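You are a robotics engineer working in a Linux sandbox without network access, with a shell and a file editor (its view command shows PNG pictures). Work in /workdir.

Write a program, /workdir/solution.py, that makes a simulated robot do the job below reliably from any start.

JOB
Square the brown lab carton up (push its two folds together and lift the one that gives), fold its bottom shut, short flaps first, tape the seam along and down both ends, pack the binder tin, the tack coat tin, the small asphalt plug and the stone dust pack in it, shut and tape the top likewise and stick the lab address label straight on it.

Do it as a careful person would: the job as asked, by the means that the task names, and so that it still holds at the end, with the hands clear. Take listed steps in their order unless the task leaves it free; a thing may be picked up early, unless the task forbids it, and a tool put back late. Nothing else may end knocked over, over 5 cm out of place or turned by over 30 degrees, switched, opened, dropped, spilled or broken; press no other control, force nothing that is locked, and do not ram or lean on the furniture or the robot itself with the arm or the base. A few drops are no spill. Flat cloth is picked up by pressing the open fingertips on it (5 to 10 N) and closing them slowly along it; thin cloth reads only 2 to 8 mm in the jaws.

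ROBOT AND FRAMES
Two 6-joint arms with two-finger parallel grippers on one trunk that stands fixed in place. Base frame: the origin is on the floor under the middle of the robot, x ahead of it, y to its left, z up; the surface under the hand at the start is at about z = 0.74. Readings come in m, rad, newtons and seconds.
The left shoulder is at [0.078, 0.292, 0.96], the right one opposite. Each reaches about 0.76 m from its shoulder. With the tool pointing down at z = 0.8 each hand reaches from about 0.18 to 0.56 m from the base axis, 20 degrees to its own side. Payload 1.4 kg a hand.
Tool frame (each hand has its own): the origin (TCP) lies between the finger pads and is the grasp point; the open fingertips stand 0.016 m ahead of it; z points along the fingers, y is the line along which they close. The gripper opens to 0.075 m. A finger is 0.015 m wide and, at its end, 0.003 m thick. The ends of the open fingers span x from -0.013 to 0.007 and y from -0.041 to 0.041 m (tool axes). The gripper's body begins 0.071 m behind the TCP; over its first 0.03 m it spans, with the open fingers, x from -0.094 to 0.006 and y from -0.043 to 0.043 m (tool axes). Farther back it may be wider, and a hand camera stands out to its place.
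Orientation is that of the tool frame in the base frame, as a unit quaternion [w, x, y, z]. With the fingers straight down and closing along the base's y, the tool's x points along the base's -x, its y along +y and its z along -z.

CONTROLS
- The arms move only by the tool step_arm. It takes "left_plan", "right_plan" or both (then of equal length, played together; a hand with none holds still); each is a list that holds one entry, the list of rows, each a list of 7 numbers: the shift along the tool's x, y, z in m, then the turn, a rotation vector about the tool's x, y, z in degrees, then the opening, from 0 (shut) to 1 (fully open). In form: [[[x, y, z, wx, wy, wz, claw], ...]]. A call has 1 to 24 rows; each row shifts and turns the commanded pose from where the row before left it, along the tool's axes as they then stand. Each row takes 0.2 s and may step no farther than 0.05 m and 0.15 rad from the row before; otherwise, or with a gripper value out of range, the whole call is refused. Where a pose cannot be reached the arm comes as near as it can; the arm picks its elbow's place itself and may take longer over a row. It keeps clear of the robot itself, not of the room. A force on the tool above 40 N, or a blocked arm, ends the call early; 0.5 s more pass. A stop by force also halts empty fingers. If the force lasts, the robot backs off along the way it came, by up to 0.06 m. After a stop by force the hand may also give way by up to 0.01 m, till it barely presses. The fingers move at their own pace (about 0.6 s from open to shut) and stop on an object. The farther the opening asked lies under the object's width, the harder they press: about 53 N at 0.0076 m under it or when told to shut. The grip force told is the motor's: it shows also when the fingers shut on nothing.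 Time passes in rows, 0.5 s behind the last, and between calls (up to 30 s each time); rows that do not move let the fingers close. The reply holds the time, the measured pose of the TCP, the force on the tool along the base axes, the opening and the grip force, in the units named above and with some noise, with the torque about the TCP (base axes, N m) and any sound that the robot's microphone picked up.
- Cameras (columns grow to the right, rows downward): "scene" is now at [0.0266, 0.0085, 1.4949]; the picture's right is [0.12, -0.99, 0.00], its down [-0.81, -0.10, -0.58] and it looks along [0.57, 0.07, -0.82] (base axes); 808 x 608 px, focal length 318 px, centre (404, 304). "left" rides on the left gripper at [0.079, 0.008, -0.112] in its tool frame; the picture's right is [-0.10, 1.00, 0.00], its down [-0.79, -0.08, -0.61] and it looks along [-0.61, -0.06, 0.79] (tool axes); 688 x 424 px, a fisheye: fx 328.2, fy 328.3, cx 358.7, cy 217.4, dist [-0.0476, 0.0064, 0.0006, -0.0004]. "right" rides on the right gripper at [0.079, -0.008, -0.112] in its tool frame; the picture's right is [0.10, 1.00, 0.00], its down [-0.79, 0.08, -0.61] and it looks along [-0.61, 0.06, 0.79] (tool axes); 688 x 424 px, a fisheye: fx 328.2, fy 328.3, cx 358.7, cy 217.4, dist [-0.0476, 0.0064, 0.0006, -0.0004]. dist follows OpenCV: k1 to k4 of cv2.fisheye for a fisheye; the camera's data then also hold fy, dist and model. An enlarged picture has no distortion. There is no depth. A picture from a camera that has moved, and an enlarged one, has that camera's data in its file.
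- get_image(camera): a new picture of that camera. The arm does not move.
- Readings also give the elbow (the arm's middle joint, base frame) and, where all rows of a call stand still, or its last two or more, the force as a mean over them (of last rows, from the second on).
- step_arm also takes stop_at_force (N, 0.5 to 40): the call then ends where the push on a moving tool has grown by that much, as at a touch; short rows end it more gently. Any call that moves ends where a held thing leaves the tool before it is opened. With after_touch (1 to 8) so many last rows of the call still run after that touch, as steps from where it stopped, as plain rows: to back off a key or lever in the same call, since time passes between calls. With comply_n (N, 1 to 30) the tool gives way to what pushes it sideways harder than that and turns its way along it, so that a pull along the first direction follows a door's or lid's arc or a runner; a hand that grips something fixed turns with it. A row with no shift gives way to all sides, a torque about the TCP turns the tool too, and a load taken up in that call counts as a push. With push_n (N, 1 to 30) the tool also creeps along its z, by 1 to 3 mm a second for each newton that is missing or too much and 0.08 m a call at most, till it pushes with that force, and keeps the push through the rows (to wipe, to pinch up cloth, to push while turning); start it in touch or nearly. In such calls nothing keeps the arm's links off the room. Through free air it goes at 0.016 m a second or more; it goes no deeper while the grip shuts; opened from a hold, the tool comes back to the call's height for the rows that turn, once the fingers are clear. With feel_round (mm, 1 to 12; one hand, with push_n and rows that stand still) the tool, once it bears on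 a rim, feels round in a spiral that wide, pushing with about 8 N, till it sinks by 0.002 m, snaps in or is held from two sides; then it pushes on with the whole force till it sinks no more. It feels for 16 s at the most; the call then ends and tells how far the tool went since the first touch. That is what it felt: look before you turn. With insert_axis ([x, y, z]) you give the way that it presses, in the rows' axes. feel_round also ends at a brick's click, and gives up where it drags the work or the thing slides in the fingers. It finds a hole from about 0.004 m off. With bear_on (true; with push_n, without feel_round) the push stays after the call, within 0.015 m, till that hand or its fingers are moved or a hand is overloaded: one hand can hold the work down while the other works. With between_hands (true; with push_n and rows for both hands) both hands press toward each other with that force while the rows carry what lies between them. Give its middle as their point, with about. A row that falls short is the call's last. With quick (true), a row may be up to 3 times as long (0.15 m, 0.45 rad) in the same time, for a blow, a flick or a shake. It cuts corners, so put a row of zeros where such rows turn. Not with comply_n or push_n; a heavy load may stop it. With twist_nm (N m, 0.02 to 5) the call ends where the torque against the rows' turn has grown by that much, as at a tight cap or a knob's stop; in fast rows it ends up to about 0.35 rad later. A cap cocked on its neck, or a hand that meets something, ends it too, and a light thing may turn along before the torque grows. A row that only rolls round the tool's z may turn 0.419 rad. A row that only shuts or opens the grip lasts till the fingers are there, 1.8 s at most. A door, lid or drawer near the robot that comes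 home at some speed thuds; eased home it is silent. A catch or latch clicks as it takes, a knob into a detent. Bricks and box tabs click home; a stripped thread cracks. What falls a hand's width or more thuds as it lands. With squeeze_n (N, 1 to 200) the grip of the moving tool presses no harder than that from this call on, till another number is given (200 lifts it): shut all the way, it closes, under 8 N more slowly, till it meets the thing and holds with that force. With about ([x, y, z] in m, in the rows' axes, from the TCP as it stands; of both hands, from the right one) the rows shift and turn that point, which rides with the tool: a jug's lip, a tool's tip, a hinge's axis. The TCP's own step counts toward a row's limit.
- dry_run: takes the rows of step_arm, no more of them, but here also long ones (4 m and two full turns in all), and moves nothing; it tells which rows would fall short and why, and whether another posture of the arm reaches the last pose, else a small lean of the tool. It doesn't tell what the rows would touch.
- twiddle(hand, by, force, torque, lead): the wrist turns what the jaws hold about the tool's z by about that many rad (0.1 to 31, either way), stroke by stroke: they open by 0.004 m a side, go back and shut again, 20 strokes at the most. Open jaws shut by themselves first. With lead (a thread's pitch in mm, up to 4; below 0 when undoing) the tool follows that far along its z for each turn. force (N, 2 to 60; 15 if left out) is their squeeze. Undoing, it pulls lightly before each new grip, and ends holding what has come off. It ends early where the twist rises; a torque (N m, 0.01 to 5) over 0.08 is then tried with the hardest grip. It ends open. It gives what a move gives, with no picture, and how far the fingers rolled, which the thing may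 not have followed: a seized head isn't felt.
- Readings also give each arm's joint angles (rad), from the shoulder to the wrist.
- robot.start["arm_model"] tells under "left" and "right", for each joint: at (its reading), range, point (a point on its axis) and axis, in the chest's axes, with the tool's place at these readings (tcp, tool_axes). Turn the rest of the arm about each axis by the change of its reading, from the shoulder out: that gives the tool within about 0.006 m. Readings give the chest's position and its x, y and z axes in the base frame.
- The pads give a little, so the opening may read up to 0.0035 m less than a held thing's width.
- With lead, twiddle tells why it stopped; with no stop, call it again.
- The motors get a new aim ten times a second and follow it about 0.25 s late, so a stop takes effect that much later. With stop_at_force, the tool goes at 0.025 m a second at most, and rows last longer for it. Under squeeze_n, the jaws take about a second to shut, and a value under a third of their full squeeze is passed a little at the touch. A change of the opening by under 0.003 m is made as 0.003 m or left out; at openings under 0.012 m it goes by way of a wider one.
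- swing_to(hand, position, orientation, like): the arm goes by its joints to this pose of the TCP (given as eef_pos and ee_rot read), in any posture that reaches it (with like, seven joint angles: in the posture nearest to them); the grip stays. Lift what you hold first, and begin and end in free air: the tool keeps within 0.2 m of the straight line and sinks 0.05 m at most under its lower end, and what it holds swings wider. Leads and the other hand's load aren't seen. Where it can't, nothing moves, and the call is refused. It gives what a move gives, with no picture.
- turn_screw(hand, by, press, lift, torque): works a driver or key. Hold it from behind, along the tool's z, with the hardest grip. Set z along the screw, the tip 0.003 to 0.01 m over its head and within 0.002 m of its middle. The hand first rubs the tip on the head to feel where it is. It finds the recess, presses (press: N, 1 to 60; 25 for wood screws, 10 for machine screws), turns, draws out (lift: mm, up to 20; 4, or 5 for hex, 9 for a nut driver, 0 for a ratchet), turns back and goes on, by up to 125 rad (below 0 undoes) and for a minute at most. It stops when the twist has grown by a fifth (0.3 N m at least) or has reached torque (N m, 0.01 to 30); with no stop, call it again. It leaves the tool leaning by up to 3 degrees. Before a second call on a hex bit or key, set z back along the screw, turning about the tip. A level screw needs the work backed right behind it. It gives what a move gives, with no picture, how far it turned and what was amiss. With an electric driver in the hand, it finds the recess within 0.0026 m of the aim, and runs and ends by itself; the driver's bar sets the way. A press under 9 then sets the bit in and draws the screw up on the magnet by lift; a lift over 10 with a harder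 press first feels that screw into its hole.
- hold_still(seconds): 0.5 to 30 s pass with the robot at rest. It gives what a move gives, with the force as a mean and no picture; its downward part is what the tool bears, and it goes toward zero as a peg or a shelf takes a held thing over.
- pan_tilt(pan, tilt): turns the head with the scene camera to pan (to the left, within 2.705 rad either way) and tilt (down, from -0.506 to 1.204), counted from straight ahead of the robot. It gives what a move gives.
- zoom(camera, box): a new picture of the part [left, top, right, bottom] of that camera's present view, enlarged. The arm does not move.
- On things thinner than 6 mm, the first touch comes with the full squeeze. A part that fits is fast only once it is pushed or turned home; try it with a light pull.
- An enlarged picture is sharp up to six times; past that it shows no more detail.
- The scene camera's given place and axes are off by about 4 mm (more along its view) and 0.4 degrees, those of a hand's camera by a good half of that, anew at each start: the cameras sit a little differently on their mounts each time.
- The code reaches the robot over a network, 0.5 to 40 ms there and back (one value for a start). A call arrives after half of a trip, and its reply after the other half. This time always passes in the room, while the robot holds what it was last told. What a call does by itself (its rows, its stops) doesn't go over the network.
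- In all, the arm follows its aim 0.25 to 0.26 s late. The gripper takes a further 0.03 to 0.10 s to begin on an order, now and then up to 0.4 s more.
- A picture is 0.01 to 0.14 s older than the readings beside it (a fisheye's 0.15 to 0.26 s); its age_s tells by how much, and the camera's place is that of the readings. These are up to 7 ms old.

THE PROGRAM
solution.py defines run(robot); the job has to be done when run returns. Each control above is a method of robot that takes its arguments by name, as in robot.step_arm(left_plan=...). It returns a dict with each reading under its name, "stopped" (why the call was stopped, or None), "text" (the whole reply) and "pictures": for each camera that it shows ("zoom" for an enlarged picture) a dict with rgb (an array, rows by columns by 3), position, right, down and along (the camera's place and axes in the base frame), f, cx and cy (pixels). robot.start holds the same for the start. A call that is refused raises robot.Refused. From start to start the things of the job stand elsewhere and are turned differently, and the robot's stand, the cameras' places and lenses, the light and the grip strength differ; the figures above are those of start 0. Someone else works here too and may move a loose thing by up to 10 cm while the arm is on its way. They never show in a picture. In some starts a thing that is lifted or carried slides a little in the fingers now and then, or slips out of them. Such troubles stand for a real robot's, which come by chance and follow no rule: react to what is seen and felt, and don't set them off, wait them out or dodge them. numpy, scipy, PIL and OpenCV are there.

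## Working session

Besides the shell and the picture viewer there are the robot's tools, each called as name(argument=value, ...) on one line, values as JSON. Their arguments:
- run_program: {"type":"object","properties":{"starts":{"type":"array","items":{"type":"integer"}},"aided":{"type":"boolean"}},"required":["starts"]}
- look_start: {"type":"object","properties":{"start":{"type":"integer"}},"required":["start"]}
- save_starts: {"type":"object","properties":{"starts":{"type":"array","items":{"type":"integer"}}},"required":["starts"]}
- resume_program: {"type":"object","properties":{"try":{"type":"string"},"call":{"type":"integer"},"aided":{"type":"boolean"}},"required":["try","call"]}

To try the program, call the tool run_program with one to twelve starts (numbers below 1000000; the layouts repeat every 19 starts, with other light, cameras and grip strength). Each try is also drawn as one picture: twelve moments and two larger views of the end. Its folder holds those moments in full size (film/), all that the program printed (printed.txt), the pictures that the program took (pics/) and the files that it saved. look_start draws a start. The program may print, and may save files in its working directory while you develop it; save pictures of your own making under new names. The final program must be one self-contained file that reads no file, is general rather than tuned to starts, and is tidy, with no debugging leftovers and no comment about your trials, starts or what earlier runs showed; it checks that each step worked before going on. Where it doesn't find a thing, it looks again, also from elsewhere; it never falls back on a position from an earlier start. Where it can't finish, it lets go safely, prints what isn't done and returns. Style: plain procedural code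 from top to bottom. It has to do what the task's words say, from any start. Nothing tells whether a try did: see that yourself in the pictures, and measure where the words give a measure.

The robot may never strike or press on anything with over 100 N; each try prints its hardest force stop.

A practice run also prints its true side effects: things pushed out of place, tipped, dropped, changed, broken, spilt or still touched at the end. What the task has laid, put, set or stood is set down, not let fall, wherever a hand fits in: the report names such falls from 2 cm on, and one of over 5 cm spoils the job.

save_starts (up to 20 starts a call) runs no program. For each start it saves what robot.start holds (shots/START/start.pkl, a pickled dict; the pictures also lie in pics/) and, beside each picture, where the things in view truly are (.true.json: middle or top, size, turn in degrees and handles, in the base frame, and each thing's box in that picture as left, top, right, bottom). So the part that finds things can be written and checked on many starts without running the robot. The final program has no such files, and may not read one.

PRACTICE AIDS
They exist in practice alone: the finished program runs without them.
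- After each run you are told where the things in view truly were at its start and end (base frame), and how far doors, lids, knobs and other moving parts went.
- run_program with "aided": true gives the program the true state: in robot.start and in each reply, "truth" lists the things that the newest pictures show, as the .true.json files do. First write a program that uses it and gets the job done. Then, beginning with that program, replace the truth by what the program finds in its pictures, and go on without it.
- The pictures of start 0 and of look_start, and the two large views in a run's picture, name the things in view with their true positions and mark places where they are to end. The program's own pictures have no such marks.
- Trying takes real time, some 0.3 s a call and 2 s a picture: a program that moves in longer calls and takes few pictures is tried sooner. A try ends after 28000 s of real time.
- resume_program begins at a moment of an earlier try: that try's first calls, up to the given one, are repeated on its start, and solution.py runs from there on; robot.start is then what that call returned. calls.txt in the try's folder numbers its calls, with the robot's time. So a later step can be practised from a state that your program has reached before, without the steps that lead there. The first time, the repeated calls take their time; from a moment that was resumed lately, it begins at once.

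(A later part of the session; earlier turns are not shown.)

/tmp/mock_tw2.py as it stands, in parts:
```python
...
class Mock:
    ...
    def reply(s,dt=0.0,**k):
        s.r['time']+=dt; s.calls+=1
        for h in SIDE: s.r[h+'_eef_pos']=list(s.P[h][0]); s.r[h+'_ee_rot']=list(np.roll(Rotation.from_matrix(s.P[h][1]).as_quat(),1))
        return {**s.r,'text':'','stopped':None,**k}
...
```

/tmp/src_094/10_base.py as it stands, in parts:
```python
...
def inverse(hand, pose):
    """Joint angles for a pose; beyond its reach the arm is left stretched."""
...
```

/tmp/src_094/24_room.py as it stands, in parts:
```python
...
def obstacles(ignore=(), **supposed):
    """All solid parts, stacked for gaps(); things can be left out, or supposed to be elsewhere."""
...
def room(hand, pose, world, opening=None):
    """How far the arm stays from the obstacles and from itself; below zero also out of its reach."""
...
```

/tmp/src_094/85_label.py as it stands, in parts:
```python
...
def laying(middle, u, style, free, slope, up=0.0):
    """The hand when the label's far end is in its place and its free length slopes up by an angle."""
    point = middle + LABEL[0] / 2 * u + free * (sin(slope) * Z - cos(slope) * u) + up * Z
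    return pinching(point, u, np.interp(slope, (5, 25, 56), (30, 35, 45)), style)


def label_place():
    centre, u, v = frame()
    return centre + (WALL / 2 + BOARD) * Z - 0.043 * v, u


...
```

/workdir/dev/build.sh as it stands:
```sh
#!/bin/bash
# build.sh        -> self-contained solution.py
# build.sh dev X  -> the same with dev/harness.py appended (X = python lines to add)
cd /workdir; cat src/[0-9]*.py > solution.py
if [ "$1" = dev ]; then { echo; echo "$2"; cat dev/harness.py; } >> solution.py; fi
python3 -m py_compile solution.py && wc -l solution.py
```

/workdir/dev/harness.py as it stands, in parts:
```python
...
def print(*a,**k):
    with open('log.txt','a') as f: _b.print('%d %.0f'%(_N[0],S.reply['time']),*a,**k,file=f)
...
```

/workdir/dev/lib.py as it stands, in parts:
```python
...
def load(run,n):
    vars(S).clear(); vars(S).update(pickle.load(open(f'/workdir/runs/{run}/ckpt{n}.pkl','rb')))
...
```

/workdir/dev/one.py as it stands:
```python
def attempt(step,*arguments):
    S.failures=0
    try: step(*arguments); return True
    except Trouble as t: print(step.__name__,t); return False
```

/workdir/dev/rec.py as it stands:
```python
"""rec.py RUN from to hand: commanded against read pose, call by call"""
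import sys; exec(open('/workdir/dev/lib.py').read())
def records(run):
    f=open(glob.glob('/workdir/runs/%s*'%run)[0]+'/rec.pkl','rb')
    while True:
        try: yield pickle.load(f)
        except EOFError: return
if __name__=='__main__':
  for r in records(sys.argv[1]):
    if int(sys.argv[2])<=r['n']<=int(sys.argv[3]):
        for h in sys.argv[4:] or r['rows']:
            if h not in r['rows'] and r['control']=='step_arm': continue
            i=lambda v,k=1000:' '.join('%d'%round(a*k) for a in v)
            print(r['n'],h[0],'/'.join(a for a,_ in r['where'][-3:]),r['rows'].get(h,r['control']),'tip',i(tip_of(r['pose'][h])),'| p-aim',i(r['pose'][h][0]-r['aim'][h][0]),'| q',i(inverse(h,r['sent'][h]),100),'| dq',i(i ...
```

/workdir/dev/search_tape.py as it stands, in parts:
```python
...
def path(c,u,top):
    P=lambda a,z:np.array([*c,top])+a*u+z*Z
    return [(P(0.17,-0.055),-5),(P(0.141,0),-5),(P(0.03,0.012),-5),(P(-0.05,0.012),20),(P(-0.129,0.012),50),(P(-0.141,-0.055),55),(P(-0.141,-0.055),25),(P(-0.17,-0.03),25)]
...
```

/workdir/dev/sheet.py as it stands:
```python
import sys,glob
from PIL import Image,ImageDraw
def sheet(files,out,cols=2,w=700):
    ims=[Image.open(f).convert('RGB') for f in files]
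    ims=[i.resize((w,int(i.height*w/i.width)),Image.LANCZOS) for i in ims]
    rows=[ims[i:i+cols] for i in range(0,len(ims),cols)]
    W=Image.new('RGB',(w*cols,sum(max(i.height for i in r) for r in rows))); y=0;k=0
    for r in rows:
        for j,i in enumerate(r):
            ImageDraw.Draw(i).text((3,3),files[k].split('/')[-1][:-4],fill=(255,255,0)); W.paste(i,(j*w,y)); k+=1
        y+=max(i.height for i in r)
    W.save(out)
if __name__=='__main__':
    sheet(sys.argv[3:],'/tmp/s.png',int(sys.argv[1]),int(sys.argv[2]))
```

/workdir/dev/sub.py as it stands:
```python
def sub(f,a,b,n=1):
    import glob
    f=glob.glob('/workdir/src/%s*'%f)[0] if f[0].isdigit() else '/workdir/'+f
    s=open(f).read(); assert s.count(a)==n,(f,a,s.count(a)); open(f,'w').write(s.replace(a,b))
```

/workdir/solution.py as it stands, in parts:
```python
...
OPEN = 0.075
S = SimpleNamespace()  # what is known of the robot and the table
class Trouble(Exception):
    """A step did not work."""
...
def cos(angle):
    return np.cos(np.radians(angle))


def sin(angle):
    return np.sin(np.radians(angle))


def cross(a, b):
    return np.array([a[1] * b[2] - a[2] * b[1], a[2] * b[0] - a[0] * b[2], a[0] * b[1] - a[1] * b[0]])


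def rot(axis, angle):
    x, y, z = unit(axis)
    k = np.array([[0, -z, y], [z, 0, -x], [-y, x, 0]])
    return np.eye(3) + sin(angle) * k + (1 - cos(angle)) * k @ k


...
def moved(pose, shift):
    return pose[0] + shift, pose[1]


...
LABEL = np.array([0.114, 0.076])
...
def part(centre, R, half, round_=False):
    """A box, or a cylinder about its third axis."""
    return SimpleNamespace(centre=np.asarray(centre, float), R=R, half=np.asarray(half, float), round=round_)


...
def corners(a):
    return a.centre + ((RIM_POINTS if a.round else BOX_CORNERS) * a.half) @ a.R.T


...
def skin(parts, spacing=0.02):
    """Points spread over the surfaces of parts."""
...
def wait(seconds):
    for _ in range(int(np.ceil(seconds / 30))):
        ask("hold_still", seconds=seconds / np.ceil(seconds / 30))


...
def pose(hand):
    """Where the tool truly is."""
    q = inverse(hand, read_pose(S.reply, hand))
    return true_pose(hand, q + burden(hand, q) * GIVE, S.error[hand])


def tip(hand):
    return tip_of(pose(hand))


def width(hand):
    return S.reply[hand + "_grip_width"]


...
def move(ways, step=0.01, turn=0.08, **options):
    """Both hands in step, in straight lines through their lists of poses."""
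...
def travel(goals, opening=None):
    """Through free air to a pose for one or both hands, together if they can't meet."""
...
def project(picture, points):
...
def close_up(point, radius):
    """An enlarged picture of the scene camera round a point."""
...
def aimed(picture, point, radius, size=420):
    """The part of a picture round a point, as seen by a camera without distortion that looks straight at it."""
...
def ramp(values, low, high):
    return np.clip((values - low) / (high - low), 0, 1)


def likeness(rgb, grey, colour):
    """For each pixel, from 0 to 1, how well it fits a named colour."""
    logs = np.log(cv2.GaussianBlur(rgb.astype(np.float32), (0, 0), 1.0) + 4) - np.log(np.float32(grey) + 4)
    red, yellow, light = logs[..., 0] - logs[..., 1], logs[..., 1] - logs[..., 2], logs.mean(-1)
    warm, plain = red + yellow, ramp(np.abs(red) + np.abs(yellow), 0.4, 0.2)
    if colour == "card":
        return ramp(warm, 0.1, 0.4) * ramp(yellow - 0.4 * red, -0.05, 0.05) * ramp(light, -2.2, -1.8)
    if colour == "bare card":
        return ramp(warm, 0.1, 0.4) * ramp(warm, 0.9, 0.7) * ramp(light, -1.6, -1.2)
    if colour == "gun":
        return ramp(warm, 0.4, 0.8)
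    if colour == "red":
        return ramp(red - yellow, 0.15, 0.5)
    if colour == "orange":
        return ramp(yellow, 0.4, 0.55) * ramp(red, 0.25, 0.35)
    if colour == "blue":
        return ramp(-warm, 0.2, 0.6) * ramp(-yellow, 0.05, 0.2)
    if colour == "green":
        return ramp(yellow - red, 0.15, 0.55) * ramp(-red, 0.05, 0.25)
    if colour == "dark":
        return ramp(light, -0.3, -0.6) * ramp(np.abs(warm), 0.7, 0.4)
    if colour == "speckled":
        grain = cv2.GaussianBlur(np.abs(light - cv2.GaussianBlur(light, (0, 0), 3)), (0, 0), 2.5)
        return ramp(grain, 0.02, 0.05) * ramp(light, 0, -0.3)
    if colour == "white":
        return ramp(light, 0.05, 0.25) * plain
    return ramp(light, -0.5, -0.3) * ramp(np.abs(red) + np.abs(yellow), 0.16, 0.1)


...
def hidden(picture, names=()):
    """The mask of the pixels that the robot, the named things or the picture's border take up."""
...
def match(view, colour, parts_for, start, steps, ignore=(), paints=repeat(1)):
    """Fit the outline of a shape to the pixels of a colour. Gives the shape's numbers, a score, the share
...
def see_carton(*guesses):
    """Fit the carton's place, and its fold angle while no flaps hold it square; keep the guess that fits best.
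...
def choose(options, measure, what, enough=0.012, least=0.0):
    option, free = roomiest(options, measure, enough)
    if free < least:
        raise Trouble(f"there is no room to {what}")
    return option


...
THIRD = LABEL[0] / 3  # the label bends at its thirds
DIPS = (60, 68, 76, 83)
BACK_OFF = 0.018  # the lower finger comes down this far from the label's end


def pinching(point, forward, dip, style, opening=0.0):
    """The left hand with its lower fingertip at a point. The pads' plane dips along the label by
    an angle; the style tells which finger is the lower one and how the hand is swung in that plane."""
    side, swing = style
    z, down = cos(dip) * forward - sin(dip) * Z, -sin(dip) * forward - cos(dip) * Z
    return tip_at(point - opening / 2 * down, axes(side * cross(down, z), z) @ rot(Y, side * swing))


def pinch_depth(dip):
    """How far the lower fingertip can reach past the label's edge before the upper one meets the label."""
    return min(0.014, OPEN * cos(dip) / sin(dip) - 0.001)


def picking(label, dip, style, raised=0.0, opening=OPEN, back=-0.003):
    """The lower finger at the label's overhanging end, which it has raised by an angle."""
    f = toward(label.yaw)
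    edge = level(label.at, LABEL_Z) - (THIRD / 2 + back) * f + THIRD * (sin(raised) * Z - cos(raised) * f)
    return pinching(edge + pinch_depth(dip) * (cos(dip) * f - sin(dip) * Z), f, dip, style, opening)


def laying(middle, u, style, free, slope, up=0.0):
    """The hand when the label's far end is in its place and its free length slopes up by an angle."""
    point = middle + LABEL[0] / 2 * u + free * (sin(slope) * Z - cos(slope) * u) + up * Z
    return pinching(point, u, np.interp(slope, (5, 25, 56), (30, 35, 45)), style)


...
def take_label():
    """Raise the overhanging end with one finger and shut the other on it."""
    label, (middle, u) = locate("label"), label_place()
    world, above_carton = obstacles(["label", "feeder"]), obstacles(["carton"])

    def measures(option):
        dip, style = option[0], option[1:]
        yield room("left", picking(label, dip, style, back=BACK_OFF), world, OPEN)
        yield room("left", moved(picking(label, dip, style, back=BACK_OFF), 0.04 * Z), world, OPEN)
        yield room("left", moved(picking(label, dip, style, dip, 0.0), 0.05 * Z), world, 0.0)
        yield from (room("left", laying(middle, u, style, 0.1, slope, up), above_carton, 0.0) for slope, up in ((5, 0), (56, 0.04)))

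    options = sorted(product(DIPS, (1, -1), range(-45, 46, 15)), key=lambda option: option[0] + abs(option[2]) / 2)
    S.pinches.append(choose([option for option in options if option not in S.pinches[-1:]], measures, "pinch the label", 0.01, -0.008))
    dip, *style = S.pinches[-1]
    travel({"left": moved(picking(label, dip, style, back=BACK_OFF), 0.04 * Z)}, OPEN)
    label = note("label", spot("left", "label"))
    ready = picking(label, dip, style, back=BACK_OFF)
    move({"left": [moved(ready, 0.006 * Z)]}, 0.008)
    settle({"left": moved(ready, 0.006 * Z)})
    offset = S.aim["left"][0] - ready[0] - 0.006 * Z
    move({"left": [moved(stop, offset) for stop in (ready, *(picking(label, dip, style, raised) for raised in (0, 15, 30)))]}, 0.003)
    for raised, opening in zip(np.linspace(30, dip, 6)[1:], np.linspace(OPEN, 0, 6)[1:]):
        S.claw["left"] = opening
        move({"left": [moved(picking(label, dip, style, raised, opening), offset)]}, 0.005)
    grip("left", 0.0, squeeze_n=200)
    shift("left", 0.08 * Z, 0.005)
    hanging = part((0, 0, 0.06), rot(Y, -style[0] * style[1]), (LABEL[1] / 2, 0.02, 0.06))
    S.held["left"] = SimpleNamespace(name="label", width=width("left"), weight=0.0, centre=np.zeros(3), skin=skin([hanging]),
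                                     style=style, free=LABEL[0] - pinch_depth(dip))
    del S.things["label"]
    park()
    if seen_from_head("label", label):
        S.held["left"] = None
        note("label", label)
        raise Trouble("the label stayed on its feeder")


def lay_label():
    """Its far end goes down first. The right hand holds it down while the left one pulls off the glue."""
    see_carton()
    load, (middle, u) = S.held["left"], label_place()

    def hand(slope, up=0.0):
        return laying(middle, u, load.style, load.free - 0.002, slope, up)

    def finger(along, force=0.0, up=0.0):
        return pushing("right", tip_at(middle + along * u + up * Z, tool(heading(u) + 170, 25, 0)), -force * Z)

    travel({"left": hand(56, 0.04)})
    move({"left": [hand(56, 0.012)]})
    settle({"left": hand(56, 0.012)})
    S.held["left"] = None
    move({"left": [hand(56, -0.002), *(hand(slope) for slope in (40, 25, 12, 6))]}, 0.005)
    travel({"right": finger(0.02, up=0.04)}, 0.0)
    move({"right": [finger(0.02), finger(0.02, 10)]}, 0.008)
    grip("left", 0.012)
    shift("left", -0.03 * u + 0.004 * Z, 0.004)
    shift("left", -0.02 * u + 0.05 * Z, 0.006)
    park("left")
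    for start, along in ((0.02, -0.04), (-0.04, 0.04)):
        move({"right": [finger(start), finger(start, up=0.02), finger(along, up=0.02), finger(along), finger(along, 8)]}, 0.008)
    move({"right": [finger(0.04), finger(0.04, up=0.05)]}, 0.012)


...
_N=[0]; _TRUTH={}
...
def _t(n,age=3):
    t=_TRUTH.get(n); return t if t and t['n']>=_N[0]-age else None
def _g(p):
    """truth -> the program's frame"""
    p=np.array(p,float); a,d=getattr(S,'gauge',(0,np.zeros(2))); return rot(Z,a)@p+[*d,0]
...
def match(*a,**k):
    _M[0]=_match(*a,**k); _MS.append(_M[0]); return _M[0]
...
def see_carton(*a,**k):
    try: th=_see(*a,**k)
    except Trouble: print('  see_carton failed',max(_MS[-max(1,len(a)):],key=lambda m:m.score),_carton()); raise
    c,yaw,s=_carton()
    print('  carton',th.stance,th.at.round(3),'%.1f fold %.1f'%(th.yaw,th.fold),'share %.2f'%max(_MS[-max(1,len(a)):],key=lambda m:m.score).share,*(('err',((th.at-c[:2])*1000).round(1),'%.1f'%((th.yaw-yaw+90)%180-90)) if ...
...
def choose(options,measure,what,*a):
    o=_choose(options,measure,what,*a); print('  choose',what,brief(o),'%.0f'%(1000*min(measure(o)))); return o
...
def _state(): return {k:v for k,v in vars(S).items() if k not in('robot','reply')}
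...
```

View /tmp/s.png

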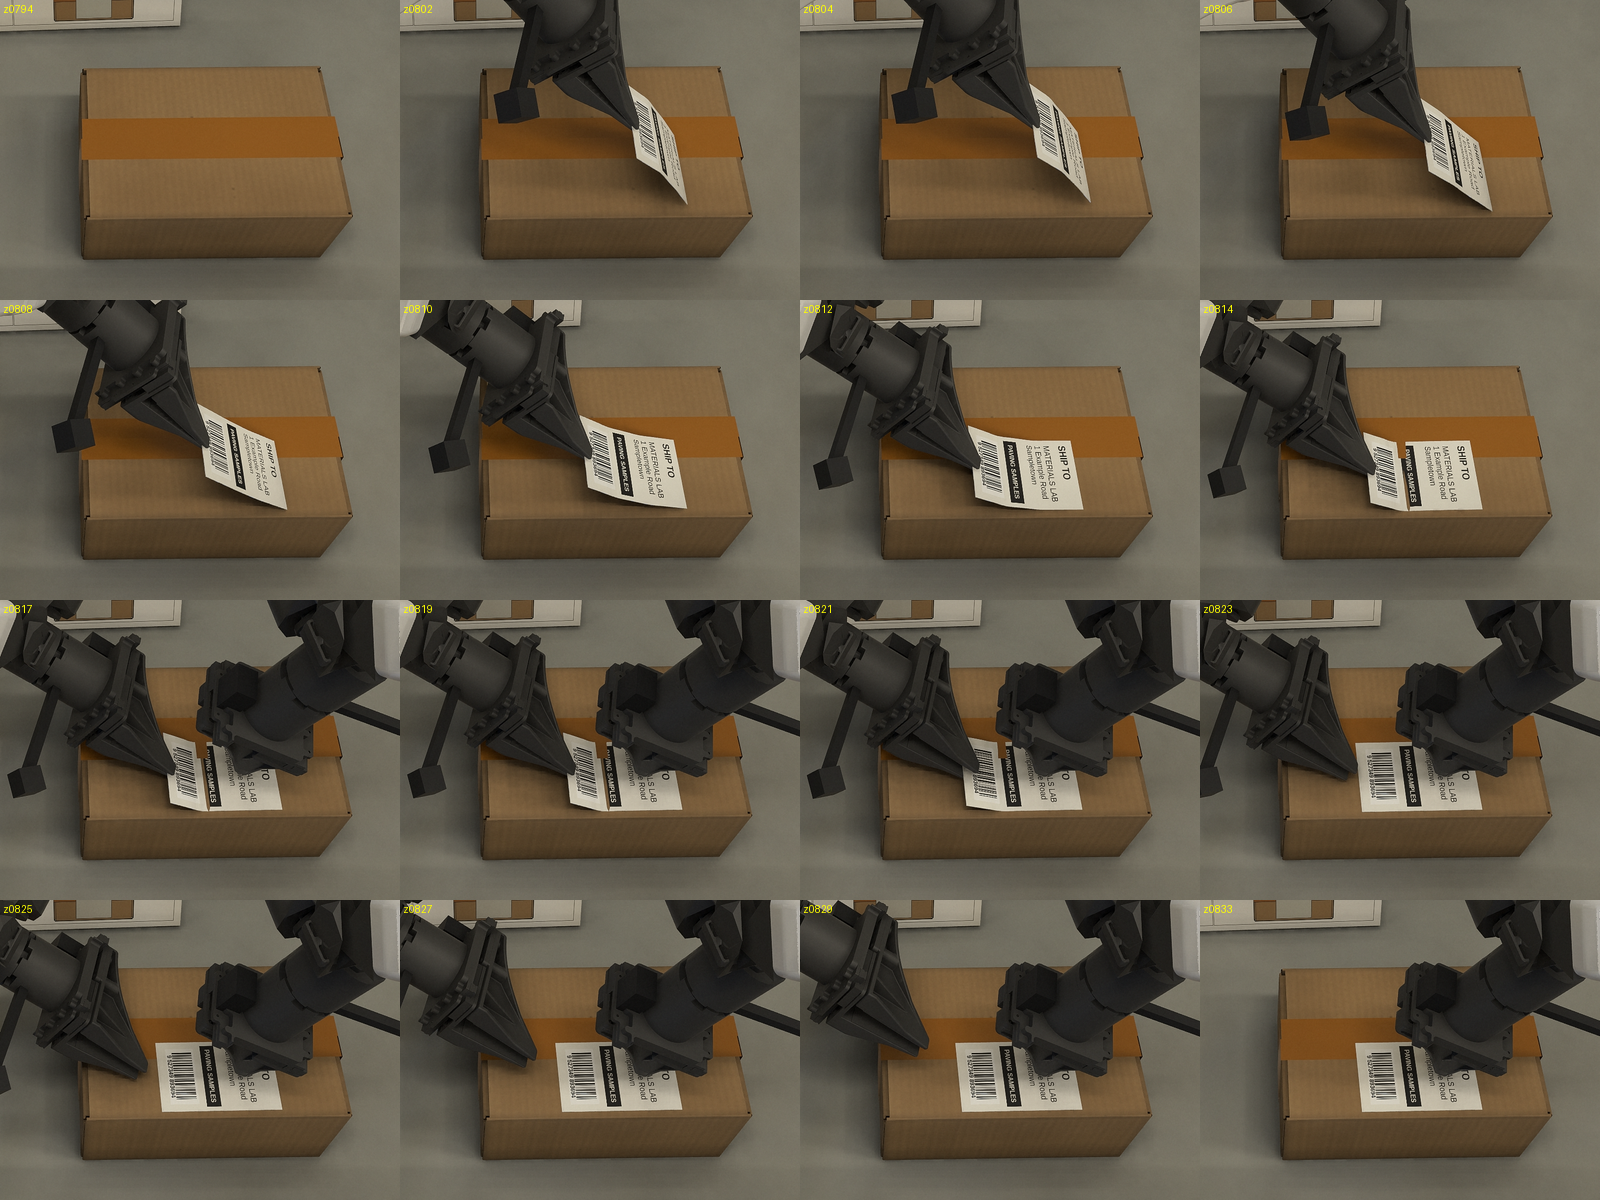

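```bash
cd /workdir && cat > /tmp/lab.py <<'EOF'
import pickle,sys,glob
import numpy as np
for run in sys.argv[1:]:
    f=open(run+'/rec.pkl','rb'); R=[]
    try:
        while 1: R.append(pickle.load(f))
    except EOFError: pass
    last=None
    for r in R:
        for t in r['truth'] or []:
            if t['name']=='lab address label' and any('label' in w[0] for w in r['where']):
                s=(tuple(t['centre']),t['yaw'],t['tilt'])
                if s!=last: print(run[-12:],r['n'],r['where'][-1],s)
                last=s
EOF
python3 /tmp/lab.py runs/099_start217; python3 dev/rec.py 099_start217 794 810 right | cut -c1-150; grep -h -o "lab address label middle[^;]*" runs/099_start217/*.txt | head; ls runs/099_start217/pics/850*; python3 - <<'EOF'
import json,glob
for f in glob.glob('/workdir/runs/099_start217/pics/850*.json'): print(f, open(f).read()[:600])
EOF
```

```text
099_start217 765 ('travel', 623) ((0.254, 0.316, 0.815), -107.0, 0)
099_start217 776 ('move', 581) ((0.255, 0.316, 0.822), -107.0, 0)
099_start217 777 ('move', 581) ((0.257, 0.315, 0.827), -107.0, 0)
099_start217 778 ('move', 581) ((0.259, 0.315, 0.83), -107.0, 0)
099_start217 779 ('move', 581) ((0.262, 0.314, 0.832), -107.0, 0)
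099_start217 780 ('move', 581) ((0.264, 0.313, 0.833), -107.0, 0)
099_start217 781 ('move', 581) ((0.271, 0.311, 0.834), -107.0, 0)
099_start217 783 ('move', 581) ((0.237, 0.319, 0.876), -106.0, 83)
099_start217 784 ('travel', 629) ((0.214, 0.544, 0.993), -124.0, 93)
099_start217 785 ('anchor', 543) ((0.215, 0.541, 0.991), -124.0, 89)
099_start217 788 ('travel', 629) ((0.374, -0.151, 0.942), 169.0, 52)
099_start217 789 ('travel', 629) ((0.345, -0.179, 0.937), 166.0, 50)
099_start217 790 ('move', 581) ((0.345, -0.175, 0.901), 166.0, 56)
099_start217 791 ('move', 581) ((0.346, -0.177, 0.905), 166.0, 55)
099_start217 792 ('move', 581) ((0.344, -0.178, 0.91), 166.0, 54)
099_start217 793 ('move', 581) ((0.345, -0.177, 0.909), 166.0, 55)
099_start217 794 ('move', 581) ((0.345, -0.176, 0.909), 166.0, 55)
099_start217 795 ('move', 581) ((0.348, -0.153, 0.857), 163.0, 10)
099_start217 797 ('move', 581) ((0.348, -0.153, 0.857), 163.0, 9)
099_start217 798 ('grip', 595) ((0.348, -0.151, 0.855), 163.0, 11)
099_start217 799 ('move', 581) ((0.348, -0.151, 0.851), 163.0, 10)
099_start217 800 ('move', 581) ((0.347, -0.151, 0.849), 163.0, 7)
099_start217 801 ('travel', 629) ((0.347, -0.15, 0.847), 163.0, 4)
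099_start217 803 ('move', 581) ((0.347, -0.15, 0.845), 163.0, 0)
796 r stick_label/lay_label/travel 19 tip 366 -172 890 | p-aim 1 -1 3 | q 31 15 197 82 38 -109 | dq 0 -1 0 0 0 0 | F 5 -1 2 w0 right joints allow a tu
797 r stick_label/lay_label/move 10 tip 363 -173 845 | p-aim 21 11 21 | q 31 25 211 70 34 -109 | dq 0 -4 -3 -3 2 0 | F 3 0 13 w0 right joints allow a 
802 r lay_label/park/anchor swing_to tip 363 -174 845 | p-aim 21 11 21 | q 31 25 211 70 34 -109 | dq 0 -4 -3 -3 3 0 | F 2 0 12 w0 
803 r stick_label/lay_label/move 24 tip 363 -113 846 | p-aim 18 12 20 | q 48 31 203 65 31 -91 | dq 0 -4 -3 -3 2 0 | F -4 -1 8 w0 right joints allow a 
804 r stick_label/lay_label/move 24 tip 362 -192 846 | p-aim 14 8 17 | q 25 23 211 71 36 -116 | dq 0 -4 -2 -2 2 0 | F 1 0 6 w0 right joints allow a tu
805 r stick_label/lay_label/move 1 tip 362 -192 846 | p-aim 14 8 16 | q 25 23 211 71 36 -116 | dq 0 -3 -2 -2 2 0 | F 2 0 9 w0 right joints allow a tur
806 r stick_label/lay_label/move 8 tip 364 -190 894 | p-aim -1 0 -3 | q 25 13 195 89 39 -116 | dq 0 1 1 0 0 0 | F 0 0 -2 w0 right joints allow a turn 
807 r stick_label/park/travel 19 tip 204 -525 1033 | p-aim 1 0 -2 | q -100 -15 168 127 0 -6 | dq 0 1 0 0 1 -1 | F -1 3 -6 w0 right joints allow a turn
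808 r stick_label/park/anchor swing_to tip 203 -524 1034 | p-aim 0 0 -1 | q -100 -15 168 127 0 -6 | dq 0 0 0 0 0 0 | F 1 1 -2 w0 
runs/099_start217/pics/850_zoom.json
runs/099_start217/pics/850_zoom.png
/workdir/runs/099_start217/pics/850_zoom.json {"position": [0.0211, 0.0001, 1.4883], "right": [0.0011, -1.0, 0.0], "down": [-0.8677, -0.001, -0.4971], "along": [0.4971, 0.0006, -0.8677], "f": 802.6, "cx": 248.8, "cy": 301.4, "age_s": 0.106}
```

```bash
cd /workdir && cat dev/lib.py | head -30; cat > /tmp/reach.py <<'EOF'
exec(open('/workdir/dev/lib.py').read())
load('099_start217',20)
middle,u=label_place(); print(middle,u)
w=obstacles(['carton'])
for side in (1,-1):
  for swing in range(-60,76,15):
    print(side,swing,[ [round(1000*room('left',laying(middle-k*u,u,(side,swing),0.1,s,up),w,0.0)) for s,up in ((5,0),(56,0),(56,0.04))] for k in (0,0.03,0.06)])
EOF
python3 /tmp/reach.py; grep -h "choose pinch" runs/09[2-9]_*/log.txt | awk '{print $7,$8,$9}' | sort | uniq -c; grep -n "def choose" -A8 src/*.py
```

```text
import glob,pickle,sys,numpy as np
np.set_printoptions(precision=3,suppress=True,linewidth=200)
for f in sorted(glob.glob('/workdir/src/[0-9]*.py')): exec(compile(open(f).read(),f,'exec'))
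def load(run,n):
    vars(S).clear(); vars(S).update(pickle.load(open(f'/workdir/runs/{run}/ckpt{n}.pkl','rb')))
def cloud3(*a):
    p,l,j=arm_cloud(*a); return np.vstack([p,l]),np.r_[np.zeros(len(p)),np.full(len(l),0.036)],j
def detail(poses,w=(0.0,0.022),n=4):
    cl=[]
    for hand,o in zip(SIDE,w):
        points,radii,joints=cloud3(hand,poses[hand],o,False)
        names=sum([[nm]*len(b) for nm,b in zip(('f','f','plate','b1','b2','cam','stalk'),hand_blocks(0.0))],[])+['fore%d'%i for i in range(8)]+['wr1','wr2','wr3']+['up%d'%i for i in range(14)]
        cl.append((np.vstack([points,np.linspace(joints[1],joints[2],14)]),np.r_[radii,np.full(14,0.027)],np.array(names)))
    (a,ra,na),(b,rb,nb)=cl; D=cdist(a,b)-ra[:,None]-rb; seen={}; g=lambda s:s.rstrip('0123456789') if s[0] in 'fuw' else s
    for k in np.argsort(D.ravel())[:6000]:
        i,j=np.unravel_index(k,D.shape); seen.setdefault((g(na[i]),g(nb[j])),(na[i],nb[j],round(D[i,j]*1000)))
    return ', '.join(' '.join(map(str,v)) for v in list(seen.values())[:n])
[ 0.365 -0.149  0.847] [ 0.017 -1.     0.   ]
1 -60 [[33, 62, 90], [33, 62, 96], [32, 61, 96]]
1 -45 [[41, 91, 116], [41, 90, 123], [40, 90, 123]]
1 -30 [[59, 119, 140], [58, 118, 149], [58, 118, 147]]
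1 -15 [[90, 151, 158], [90, 150, 167], [89, 150, 172]]
1 0 [[113, 171, 163], [113, 178, 178], [113, 184, 185]]
1 15 [[99, 83, 34], [99, 119, 85], [99, 146, 116]]
1 30 [[67, -31, -58], [84, -56, -84], [84, -81, -110]]
1 45 [[-166, -171, -196], [-194, -193, -218], [-220, -214, -241]]
1 60 [[-326, -316, -340], [-337, -329, -353], [-347, -342, -367]]
1 75 [[-427, -438, -460], [-429, -442, -465], [-430, -446, -470]]
-1 -60 [[-12, 53, 53], [-12, 53, 58], [-13, 53, 64]]
-1 -45 [[7, 71, 71], [6, 78, 77], [6, 82, 83]]
-1 -30 [[47, 85, 85], [46, 76, 76], [46, 66, 66]]
-1 -15 [[78, 56, 56], [65, 44, 44], [50, 30, 30]]
-1 0 [[23, 7, 7], [1, -10, -10], [-25, -30, -30]]
-1 15 [[-82, -71, -71], [-119, -95, -95], [-164, -123, -123]]
-1 30 [[-274, -193, -193], [-328, -224, -224], [-385, -258, -258]]
-1 45 [[-346, -359, -359], [-307, -389, -389], [-271, -447, -447]]
-1 60 [[-363, -362, -387], [-375, -377, -403], [-385, -391, -418]]
-1 75 [[-455, -480, -504], [-457, -485, -510], [-459, -490, -516]]
      1 [60 -1 -15]
     16 [60 1 0]
      1 [60 1 15]
      1 [83 1 15]
src/60_handling.py:24:def choose(options, measure, what, enough=0.012, least=0.0):
src/60_handling.py-25-    option, free = roomiest(options, measure, enough)
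src/60_handling.py-26-    if free < least:
src/60_handling.py-27-        raise Trouble(f"there is no room to {what}")
src/60_handling.py-28-    return option
src/60_handling.py-29-
src/60_handling.py-30-
src/60_handling.py-31-def spot(hand, name):
src/60_handling.py-32-    """Check with the hand's camera that a thing is still in its place; gives that place more exactly."""
```

```bash
cd /workdir && cp -r src /tmp/src_099 && python3 - <<'EOF'
import sys; sys.path.insert(0,'dev')
from sub import sub
sub('85','''BACK_OFF = 0.018  # the lower finger comes down this far from the label's end
''','')
sub('85','''def laying(middle, u, style, free, slope, up=0.0):
    """The hand when the label's far end is in its place and its free length slopes up by an angle."""
    point = middle + LABEL[0] / 2 * u + free * (sin(slope) * Z - cos(slope) * u) + up * Z
    return pinching(point, u, np.interp(slope, (5, 25, 56), (30, 35, 45)), style)
''','''def nearing(label, dip, style):
    """The lower finger when it has come down just clear of the label's end."""
    return picking(label, dip, style, back=0.011 + pinch_depth(dip) * cos(dip))


def laying(middle, u, style, free, slope, up=0.0):
    """The hand when the label's far end is in its place and its free length slopes up by an angle."""
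    point = middle + LABEL[0] / 2 * u + free * (sin(slope) * Z - cos(slope) * u) + up * Z
    return pinching(point, u, np.interp(slope, (5, 25, 56), (30, 35, 45)), style)


def room_to_lay(middle, u, style):
    world = obstacles(["carton"])
    return (room("left", laying(middle, u, style, 0.1, slope, up), world, 0.0) for slope, up in ((5, 0), (56, 0.04)))


def hanging(side, swing, aside, free, droop):
    """The third of the label that the left hand holds, and the drooping rest."""
    held = pose("left")[1] @ rot(Y, -side * swing)
    rest = held @ rot(X, -side * droop)
    hinge = tip("left") + held @ [side * aside, 0, free - 2 * THIRD]
    return [part(hinge - THIRD / 2 * held[:, 2], held, (LABEL[1] / 2, 0.0005, THIRD / 2)),
            part(hinge + THIRD * rest[:, 2], rest, (LABEL[1] / 2, 0.0005, THIRD))]
''')
sub('85','''    world, above_carton = obstacles(["label", "feeder"]), obstacles(["carton"])
''','''    world = obstacles(["label", "feeder"])
''')
sub('85','''        yield room("left", picking(label, dip, style, back=BACK_OFF), world, OPEN)
        yield room("left", moved(picking(label, dip, style, back=BACK_OFF), 0.04 * Z), world, OPEN)
''','''        yield room("left", nearing(label, dip, style), world, OPEN)
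        yield room("left", moved(nearing(label, dip, style), 0.04 * Z), world, OPEN)
''')
sub('85','''        yield from (room("left", laying(middle, u, style, 0.1, slope, up), above_carton, 0.0) for slope, up in ((5, 0), (56, 0.04)))
''','''        yield from room_to_lay(middle, u, style)
''')
sub('85','''moved(picking(label, dip, style, back=BACK_OFF), 0.04 * Z)}, OPEN)''','''moved(nearing(label, dip, style), 0.04 * Z)}, OPEN)''')
sub('85','''    ready = picking(label, dip, style, back=BACK_OFF)''','''    ready = nearing(label, dip, style)''')
sub('85','''    hanging = part((0, 0, 0.06), rot(Y, -style[0] * style[1]), (LABEL[1] / 2, 0.02, 0.06))
    S.held["left"] = SimpleNamespace(name="label", width=width("left"), weight=0.0, centre=np.zeros(3), skin=skin([hanging]),
''','''    bulk = part((0, 0, 0.06), rot(Y, -style[0] * style[1]), (LABEL[1] / 2, 0.02, 0.06))
    S.held["left"] = SimpleNamespace(name="label", width=width("left"), weight=0.0, centre=np.zeros(3), skin=skin([bulk]),
''')
sub('85','''def lay_label():
    """Its far end goes down first. The right hand holds it down while the left one pulls off the glue."""
    see_carton()
    load, (middle, u) = S.held["left"], label_place()

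    def hand(slope, up=0.0):
        return laying(middle, u, load.style, load.free - 0.002, slope, up)
''','''def regauge_label(middle, u):
    """Hold the label over its place and see how it sits, for it may have slid in the fingers on the way.
    Gives the style, the free length and the sideways shift of the hand that lay it straight."""
    load = S.held["left"]
    side, swing = load.style
    travel({"left": laying(middle, u, load.style, load.free, 56, 0.035)})
    wait(0.5)
    point = hanging(side, swing, 0, load.free, DROOP)[1].centre
    view = aimed(close_up(point, 0.1), point, 0.09, 360)
    fit = max((match(view, "paper", lambda n: hanging(side, *n), [swing + turn, 0, load.free, DROOP], [5, 0.006, 0.004, 3])
               for turn in (0, -15, 15)), key=lambda fit: fit.score)
    if fit.share < 0.7:
        raise Trouble("the label is not seen in the fingers")
    seen, aside, free, _ = fit.numbers
    styles = [(side, angle) for angle in np.linspace(seen, swing, 12)]
    return choose(styles, lambda style: room_to_lay(middle, u, style), "lay the label", 0.01), free, aside * cross(Z, u)


def lay_label():
    """Its far end goes down first. The right hand holds it down while the left one pulls off the glue."""
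    see_carton()
    middle, u = label_place()
    style, free, aside = regauge_label(middle, u)

    def hand(slope, up=0.0):
        return laying(middle + aside, u, style, free - 0.002, slope, up)
''')
sub('85','''    travel({"left": hand(56, 0.04)})
    move({"left": [hand(56, 0.012)]})
''','''    move({"left": [hand(56, 0.035), hand(56, 0.012)]})
''')
sub('85','''DIPS = (60, 68, 76, 83)
''','''DROOP = 12  # of the rest of a held label against its first third
DIPS = (60, 68, 76, 83)
''')
sub('30','''    if colour == "white":''','''    if colour == "paper":
        return ramp(warm, 0.35, 0.2)
    if colour == "white":''')
EOF
cat > dev/labeltest.py <<'EOF'
_rl=regauge_label
def regauge_label(middle,u):
    load=S.held['left']; side,swing=load.style; true=load.free
    for d,e in SKEWS:
        load.style=(side,swing+d)
        try:
            r=_rl(middle+e*cross(Z,u),u)
        except Trouble as t: print('trouble',t); r=None
        m=max(_MS[-3:],key=lambda m:m.score); t=_t('lab address label',1)
        print('  believed',swing+d,'true',swing,'free',round(true,4),'fit',m.numbers,'share %.2f vis %.2f'%(m.share,m.visible),r,t and (_g(t['centre']),t['yaw'],t['tilt']))
        point=hanging(side,swing+d,0,load.free,DROOP)[1].centre
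        pic=close_up(point,0.1); view=aimed(pic,point,0.09,360)
        _pickle.dump((pic,_state(),{k:v for k,v in S.reply.items() if k!='pictures'},t,swing),open('hang%d.pkl'%_N[0],'wb'))
        img=view.rgb.copy().astype(np.uint8)
        for a in hanging(side,*m.numbers):
            cv2.polylines(img,[cv2.convexHull(project(view,corners(a)).astype(np.int32))],True,(0,255,0),1)
        cv2.imwrite('hang%d.png'%_N[0],np.hstack([img[...,::-1],np.dstack([(likeness(view.rgb,view.grey,'paper')*200*(1-hidden(view))).astype(np.uint8)]*3)]))
    return r
EOF
dev/build.sh dev "LAST=20; RESUME=('099_start217',20); SKEWS=[(0,0),(-8,0),(-30,0),(5,0),(-15,0)]" && cat dev/one.py dev/labeltest.py >> solution.py
```

```text
2456 solution.py
```

resume_program(try="099_start217", call=764, aided=true)

```text
start 217: the program ran to its end; ended at 1376 s after 63 calls; force stops 0; side effects: none; picture: runs/102_start217/film.png
truly, at the start (base frame, m): brown lab carton middle [0.309, 0.019, 0.742], turned -68.0 degrees; binder tin middle [0.521, 0.065, 0.758], turned 112.0 degrees; brown lab carton inside top [0.268, 0.002, 0.828], turned -68.0 degrees; tack coat tin middle [0.735, -0.369, 0.758], turned -139.0 degrees; small asphalt plug middle [0.556, -0.045, 0.759], turned 47.0 degrees; stone dust pack middle [0.497, 0.401, 0.757], turned -98.0 degrees; lab address label middle [0.254, 0.316, 0.815], turned -107.0 degrees; brown lab carton front bottom flap middle [0.222, -0.016, 0.742], turned to 0.0 degrees (shut 90.0, open 0.0); brown lab carton left bottom flap middle [0.211, 0.023, 0.749], turned to 0.0 degrees (shut 90.0, open 0.0); brown lab carton back bottom flap middle [0.286, -0.173, 0.752], turned to 0.0 degrees (shut 90.0, open 0.0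); brown lab carton left wall middle [0.294, 0.056, 0.749], turned to 2.0 degrees (shut 90.0, open 0.0); label feeder middle [0.278, 0.309, 0.777], turned -107.0 degrees; brown lab carton back wall middle [0.373, -0.138, 0.752], turned to 178.0 degrees (shut 90.0, open 0.0); brown lab carton left top flap middle [0.377, 0.09, 0.749], turned to 0.0 degrees (shut 90.0, open 0.0); brown lab carton front top flap middle [0.396, 0.055, 0.742], turned to 0.0 degrees (shut 90.0, open 0.0); brown lab carton back top flap middle [0.46, -0.103, 0.752], turned to 0.0 degrees (shut 90.0, open 0.0)
truly, at the end (base frame, m): brown lab carton middle [0.494, -0.149, 0.792], turned -89.0 degrees; lab address label middle [0.367, -0.157, 0.845], turned -180.0 degrees; red tape gun middle [0.271, -0.62, 0.769], turned 35.0 degrees; label feeder middle [0.278, 0.309, 0.777], turned -107.0 degrees; brown lab carton right wall middle [0.409, -0.276, 0.792], turned to 90.4 degrees (shut 90.0, open 0.0); brown lab carton right top flap middle [0.409, -0.233, 0.839], turned to 89.9 degrees (shut 90.0, open 0.0)
truly, parts that move: brown lab carton front bottom flap turns from 90 (shut) to 0 (open) degrees: 0 at the start, 0 to 0 on the way, 0 at the end; brown lab carton left bottom flap turns from 90 (shut) to 0 (open) degrees: 0 at the start, 0 to 89.7 on the way, 89.7 at the end; brown lab carton back bottom flap turns from 90 (shut) to 0 (open) degrees: 0 at the start, 0 to 90 on the way, 90 at the end; brown lab carton left wall turns from 90 (shut) to 0 (open) degrees: 2 at the start, 2 to 90.4 on the way, 90.4 at the end; brown lab carton back wall turns from 90 (shut) to 0 (open) degrees: 178 at the start, 89.6 to 178 on the way, 89.6 at the end; brown lab carton left top flap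 turns from 90 (shut) to 0 (open) degrees: 0 at the start, 0 to 93.7 on the way, 93.7 at the end; brown lab carton front top flap turns from 90 (shut) to 0 (open) degrees: 0 at the start, 0 to 90.3 on the way, 90.2 at the end; brown lab carton back top flap turns from 90 (shut) to 0 (open) degrees: 0 at the start, 0 to 90.2 on the way, 90.2 at the end
```

```bash
cd /workdir && cut -c1-250 runs/102_start217/log.txt | sed 's/np.float64//g'; python3 dev/sheet.py 2 720 runs/102_start217/hang*.png
```

```text
764 1280 == step 20 stick the label on it cpu 1
770 1288   seen scene label err [ 1.1 -1.4] 0.0 share 0.79 vis 1.00
770 1288   choose pinch the label [83 1 15] 11
773 1292   seen left label err [ 0.4 -2.1] 0.5 share 0.69 vis 0.92
786 1311   seen scene label None share 0.50 vis 0.00
787 1311   carton upright [ 0.408 -0.15 ] -89.0 fold 90.0 share 0.96 err [ 3.5 -1.5] -0.0 wall 90 bot -,-,-,- top -,90,-,-
791 1318   choose lay the label [1 15.845454545454546] 12
791 1318   believed 15 true 15 free 0.1058 fit [16.55   0.002  0.101 12.09 ] share 0.98 vis 0.80 ((1, (15.845454545454546)), (0.10091115793228216), array([ 0.002,  0.   , -0.   ])) (array([ 0.367, -0.175,  0.93 ]), -179.0, 56)
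795 1321   choose lay the label [1 15.099999999999998] 29
795 1321   believed 7 true 15 free 0.1058 fit [16.9    0.     0.103 13.23 ] share 0.98 vis 0.78 ((1, (15.099999999999998)), (0.10303115793228215), array([ 0.,  0., -0.])) (array([ 0.375, -0.174,  0.927]), -173.0, 56)
799 1324   choose lay the label [1 15.75] 14
799 1324   believed -15 true 15 free 0.1058 fit [15.75  -0.003  0.104 12.27 ] share 0.99 vis 0.60 ((1, (15.75)), (0.10379115793228218), array([-0.003, -0.   ,  0.   ])) (array([ 0.392, -0.17 ,  0.933]), -157.0, 54)
803 1327 trouble there is no room to lay the label
803 1327   believed 20 true 15 free 0.1058 fit [16.9    0.004  0.104 13.02 ] share 0.98 vis 0.84 None (array([ 0.35 , -0.168,  0.926]), 178.0, 56)
807 1330   choose lay the label [1 15.75] 14
807 1330   believed 0 true 15 free 0.1058 fit [15.75  -0.001  0.101 12.18 ] share 0.98 vis 0.74 ((1, (15.75)), (0.10103115793228215), array([-0.001, -0.   ,  0.   ])) (array([ 0.376, -0.169,  0.918]), -168.0, 56)
825 1376   carton upright [ 0.408 -0.149] -89.2 fold 90.0 share 0.80 err [ 2.8 -1.1] 0.1 wall 90 bot 90,-,90,- top 94,90,90,90
826 1376 == end
827 1376 (array([ 0.404, -0.148,  0.792]), (-89.02659015446831), 'wall 90 bot -,-,-,- top -,90,-,-')
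```

View /tmp/s.png

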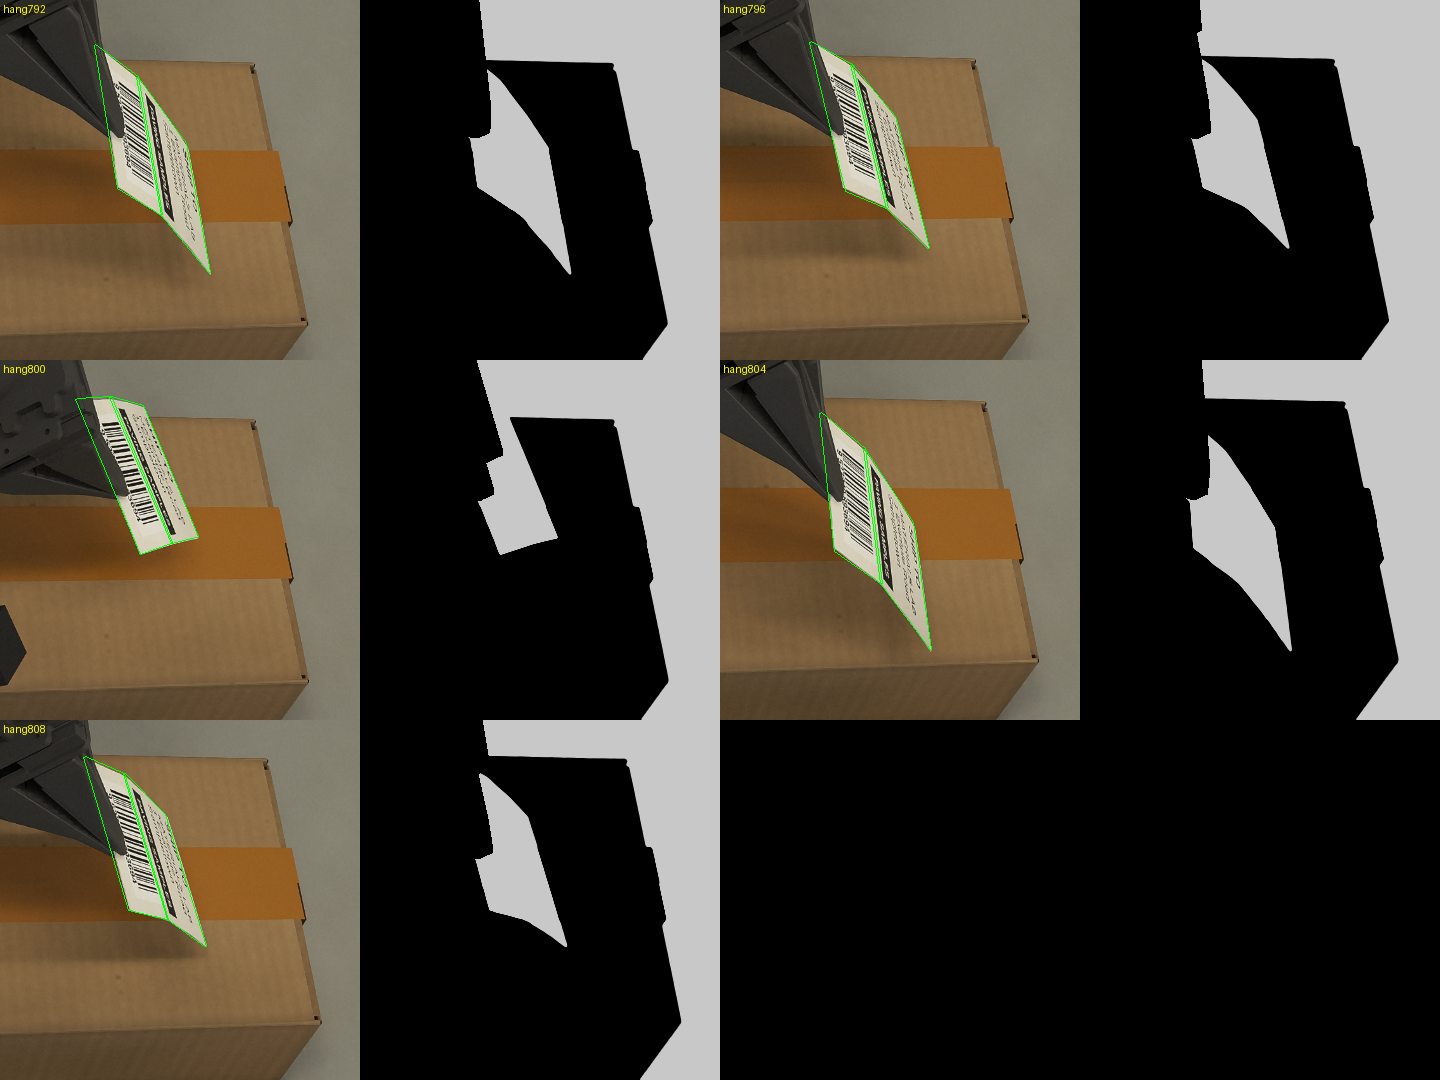

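```bash
cd /workdir && cat > /tmp/reach.py <<'EOF'
exec(open('/workdir/dev/lib.py').read())
load('099_start217',20)
middle,u=label_place(); v=cross(Z,u)
w=obstacles(['carton'])
for swing in range(12,34,3):
    print(swing,[round(1000*room('left',laying(middle+d,u,(1,swing),0.105,s,up),w,0.0)) for s,up,d in ((5,0,0),(25,0,0),(56,0,0),(56,0.012,0),(56,0.035,0),(56,0.035,-0.025*v),(56,0.035,-0.025*v-0.02*u),(56,0.012,-0.02*u),(56,0.012,-0.04*u))], inverse('left',laying(middle,u,(1,swing),0.105,56,0.012)))
EOF
python3 /tmp/reach.py
```

```text
12 [102, 143, 112, 102, 80, 125, 145, 125, 143] [-0.705  0.873  0.922  0.936 -0.716 -0.79 ]
15 [100, 140, 84, 72, 42, 102, 124, 99, 120] [-0.698  0.955  0.778  1.054 -0.755 -0.747]
18 [97, 137, 45, 26, -30, 73, 100, 66, 92] [-0.693  1.068  0.572  1.207 -0.792 -0.702]
21 [94, 133, -30, -30, -30, 29, 68, 13, 56] [-0.688  1.244  0.24   1.428 -0.826 -0.652]
24 [91, 114, -30, -30, -30, -30, 19, -30, -30] [-0.684  1.258  0.24   1.482 -0.857 -0.599]
27 [87, 76, -30, -30, -36, -30, -43, -36, -53] [-0.681  1.272  0.24   1.539 -0.886 -0.543]
30 [72, 10, -36, -44, -60, -50, -67, -61, -78] [-0.679  1.287  0.24   1.6   -0.912 -0.482]
33 [-30, -34, -62, -70, -86, -75, -92, -87, -104] [-0.678  1.302  0.24   1.664 -0.934 -0.418]
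```

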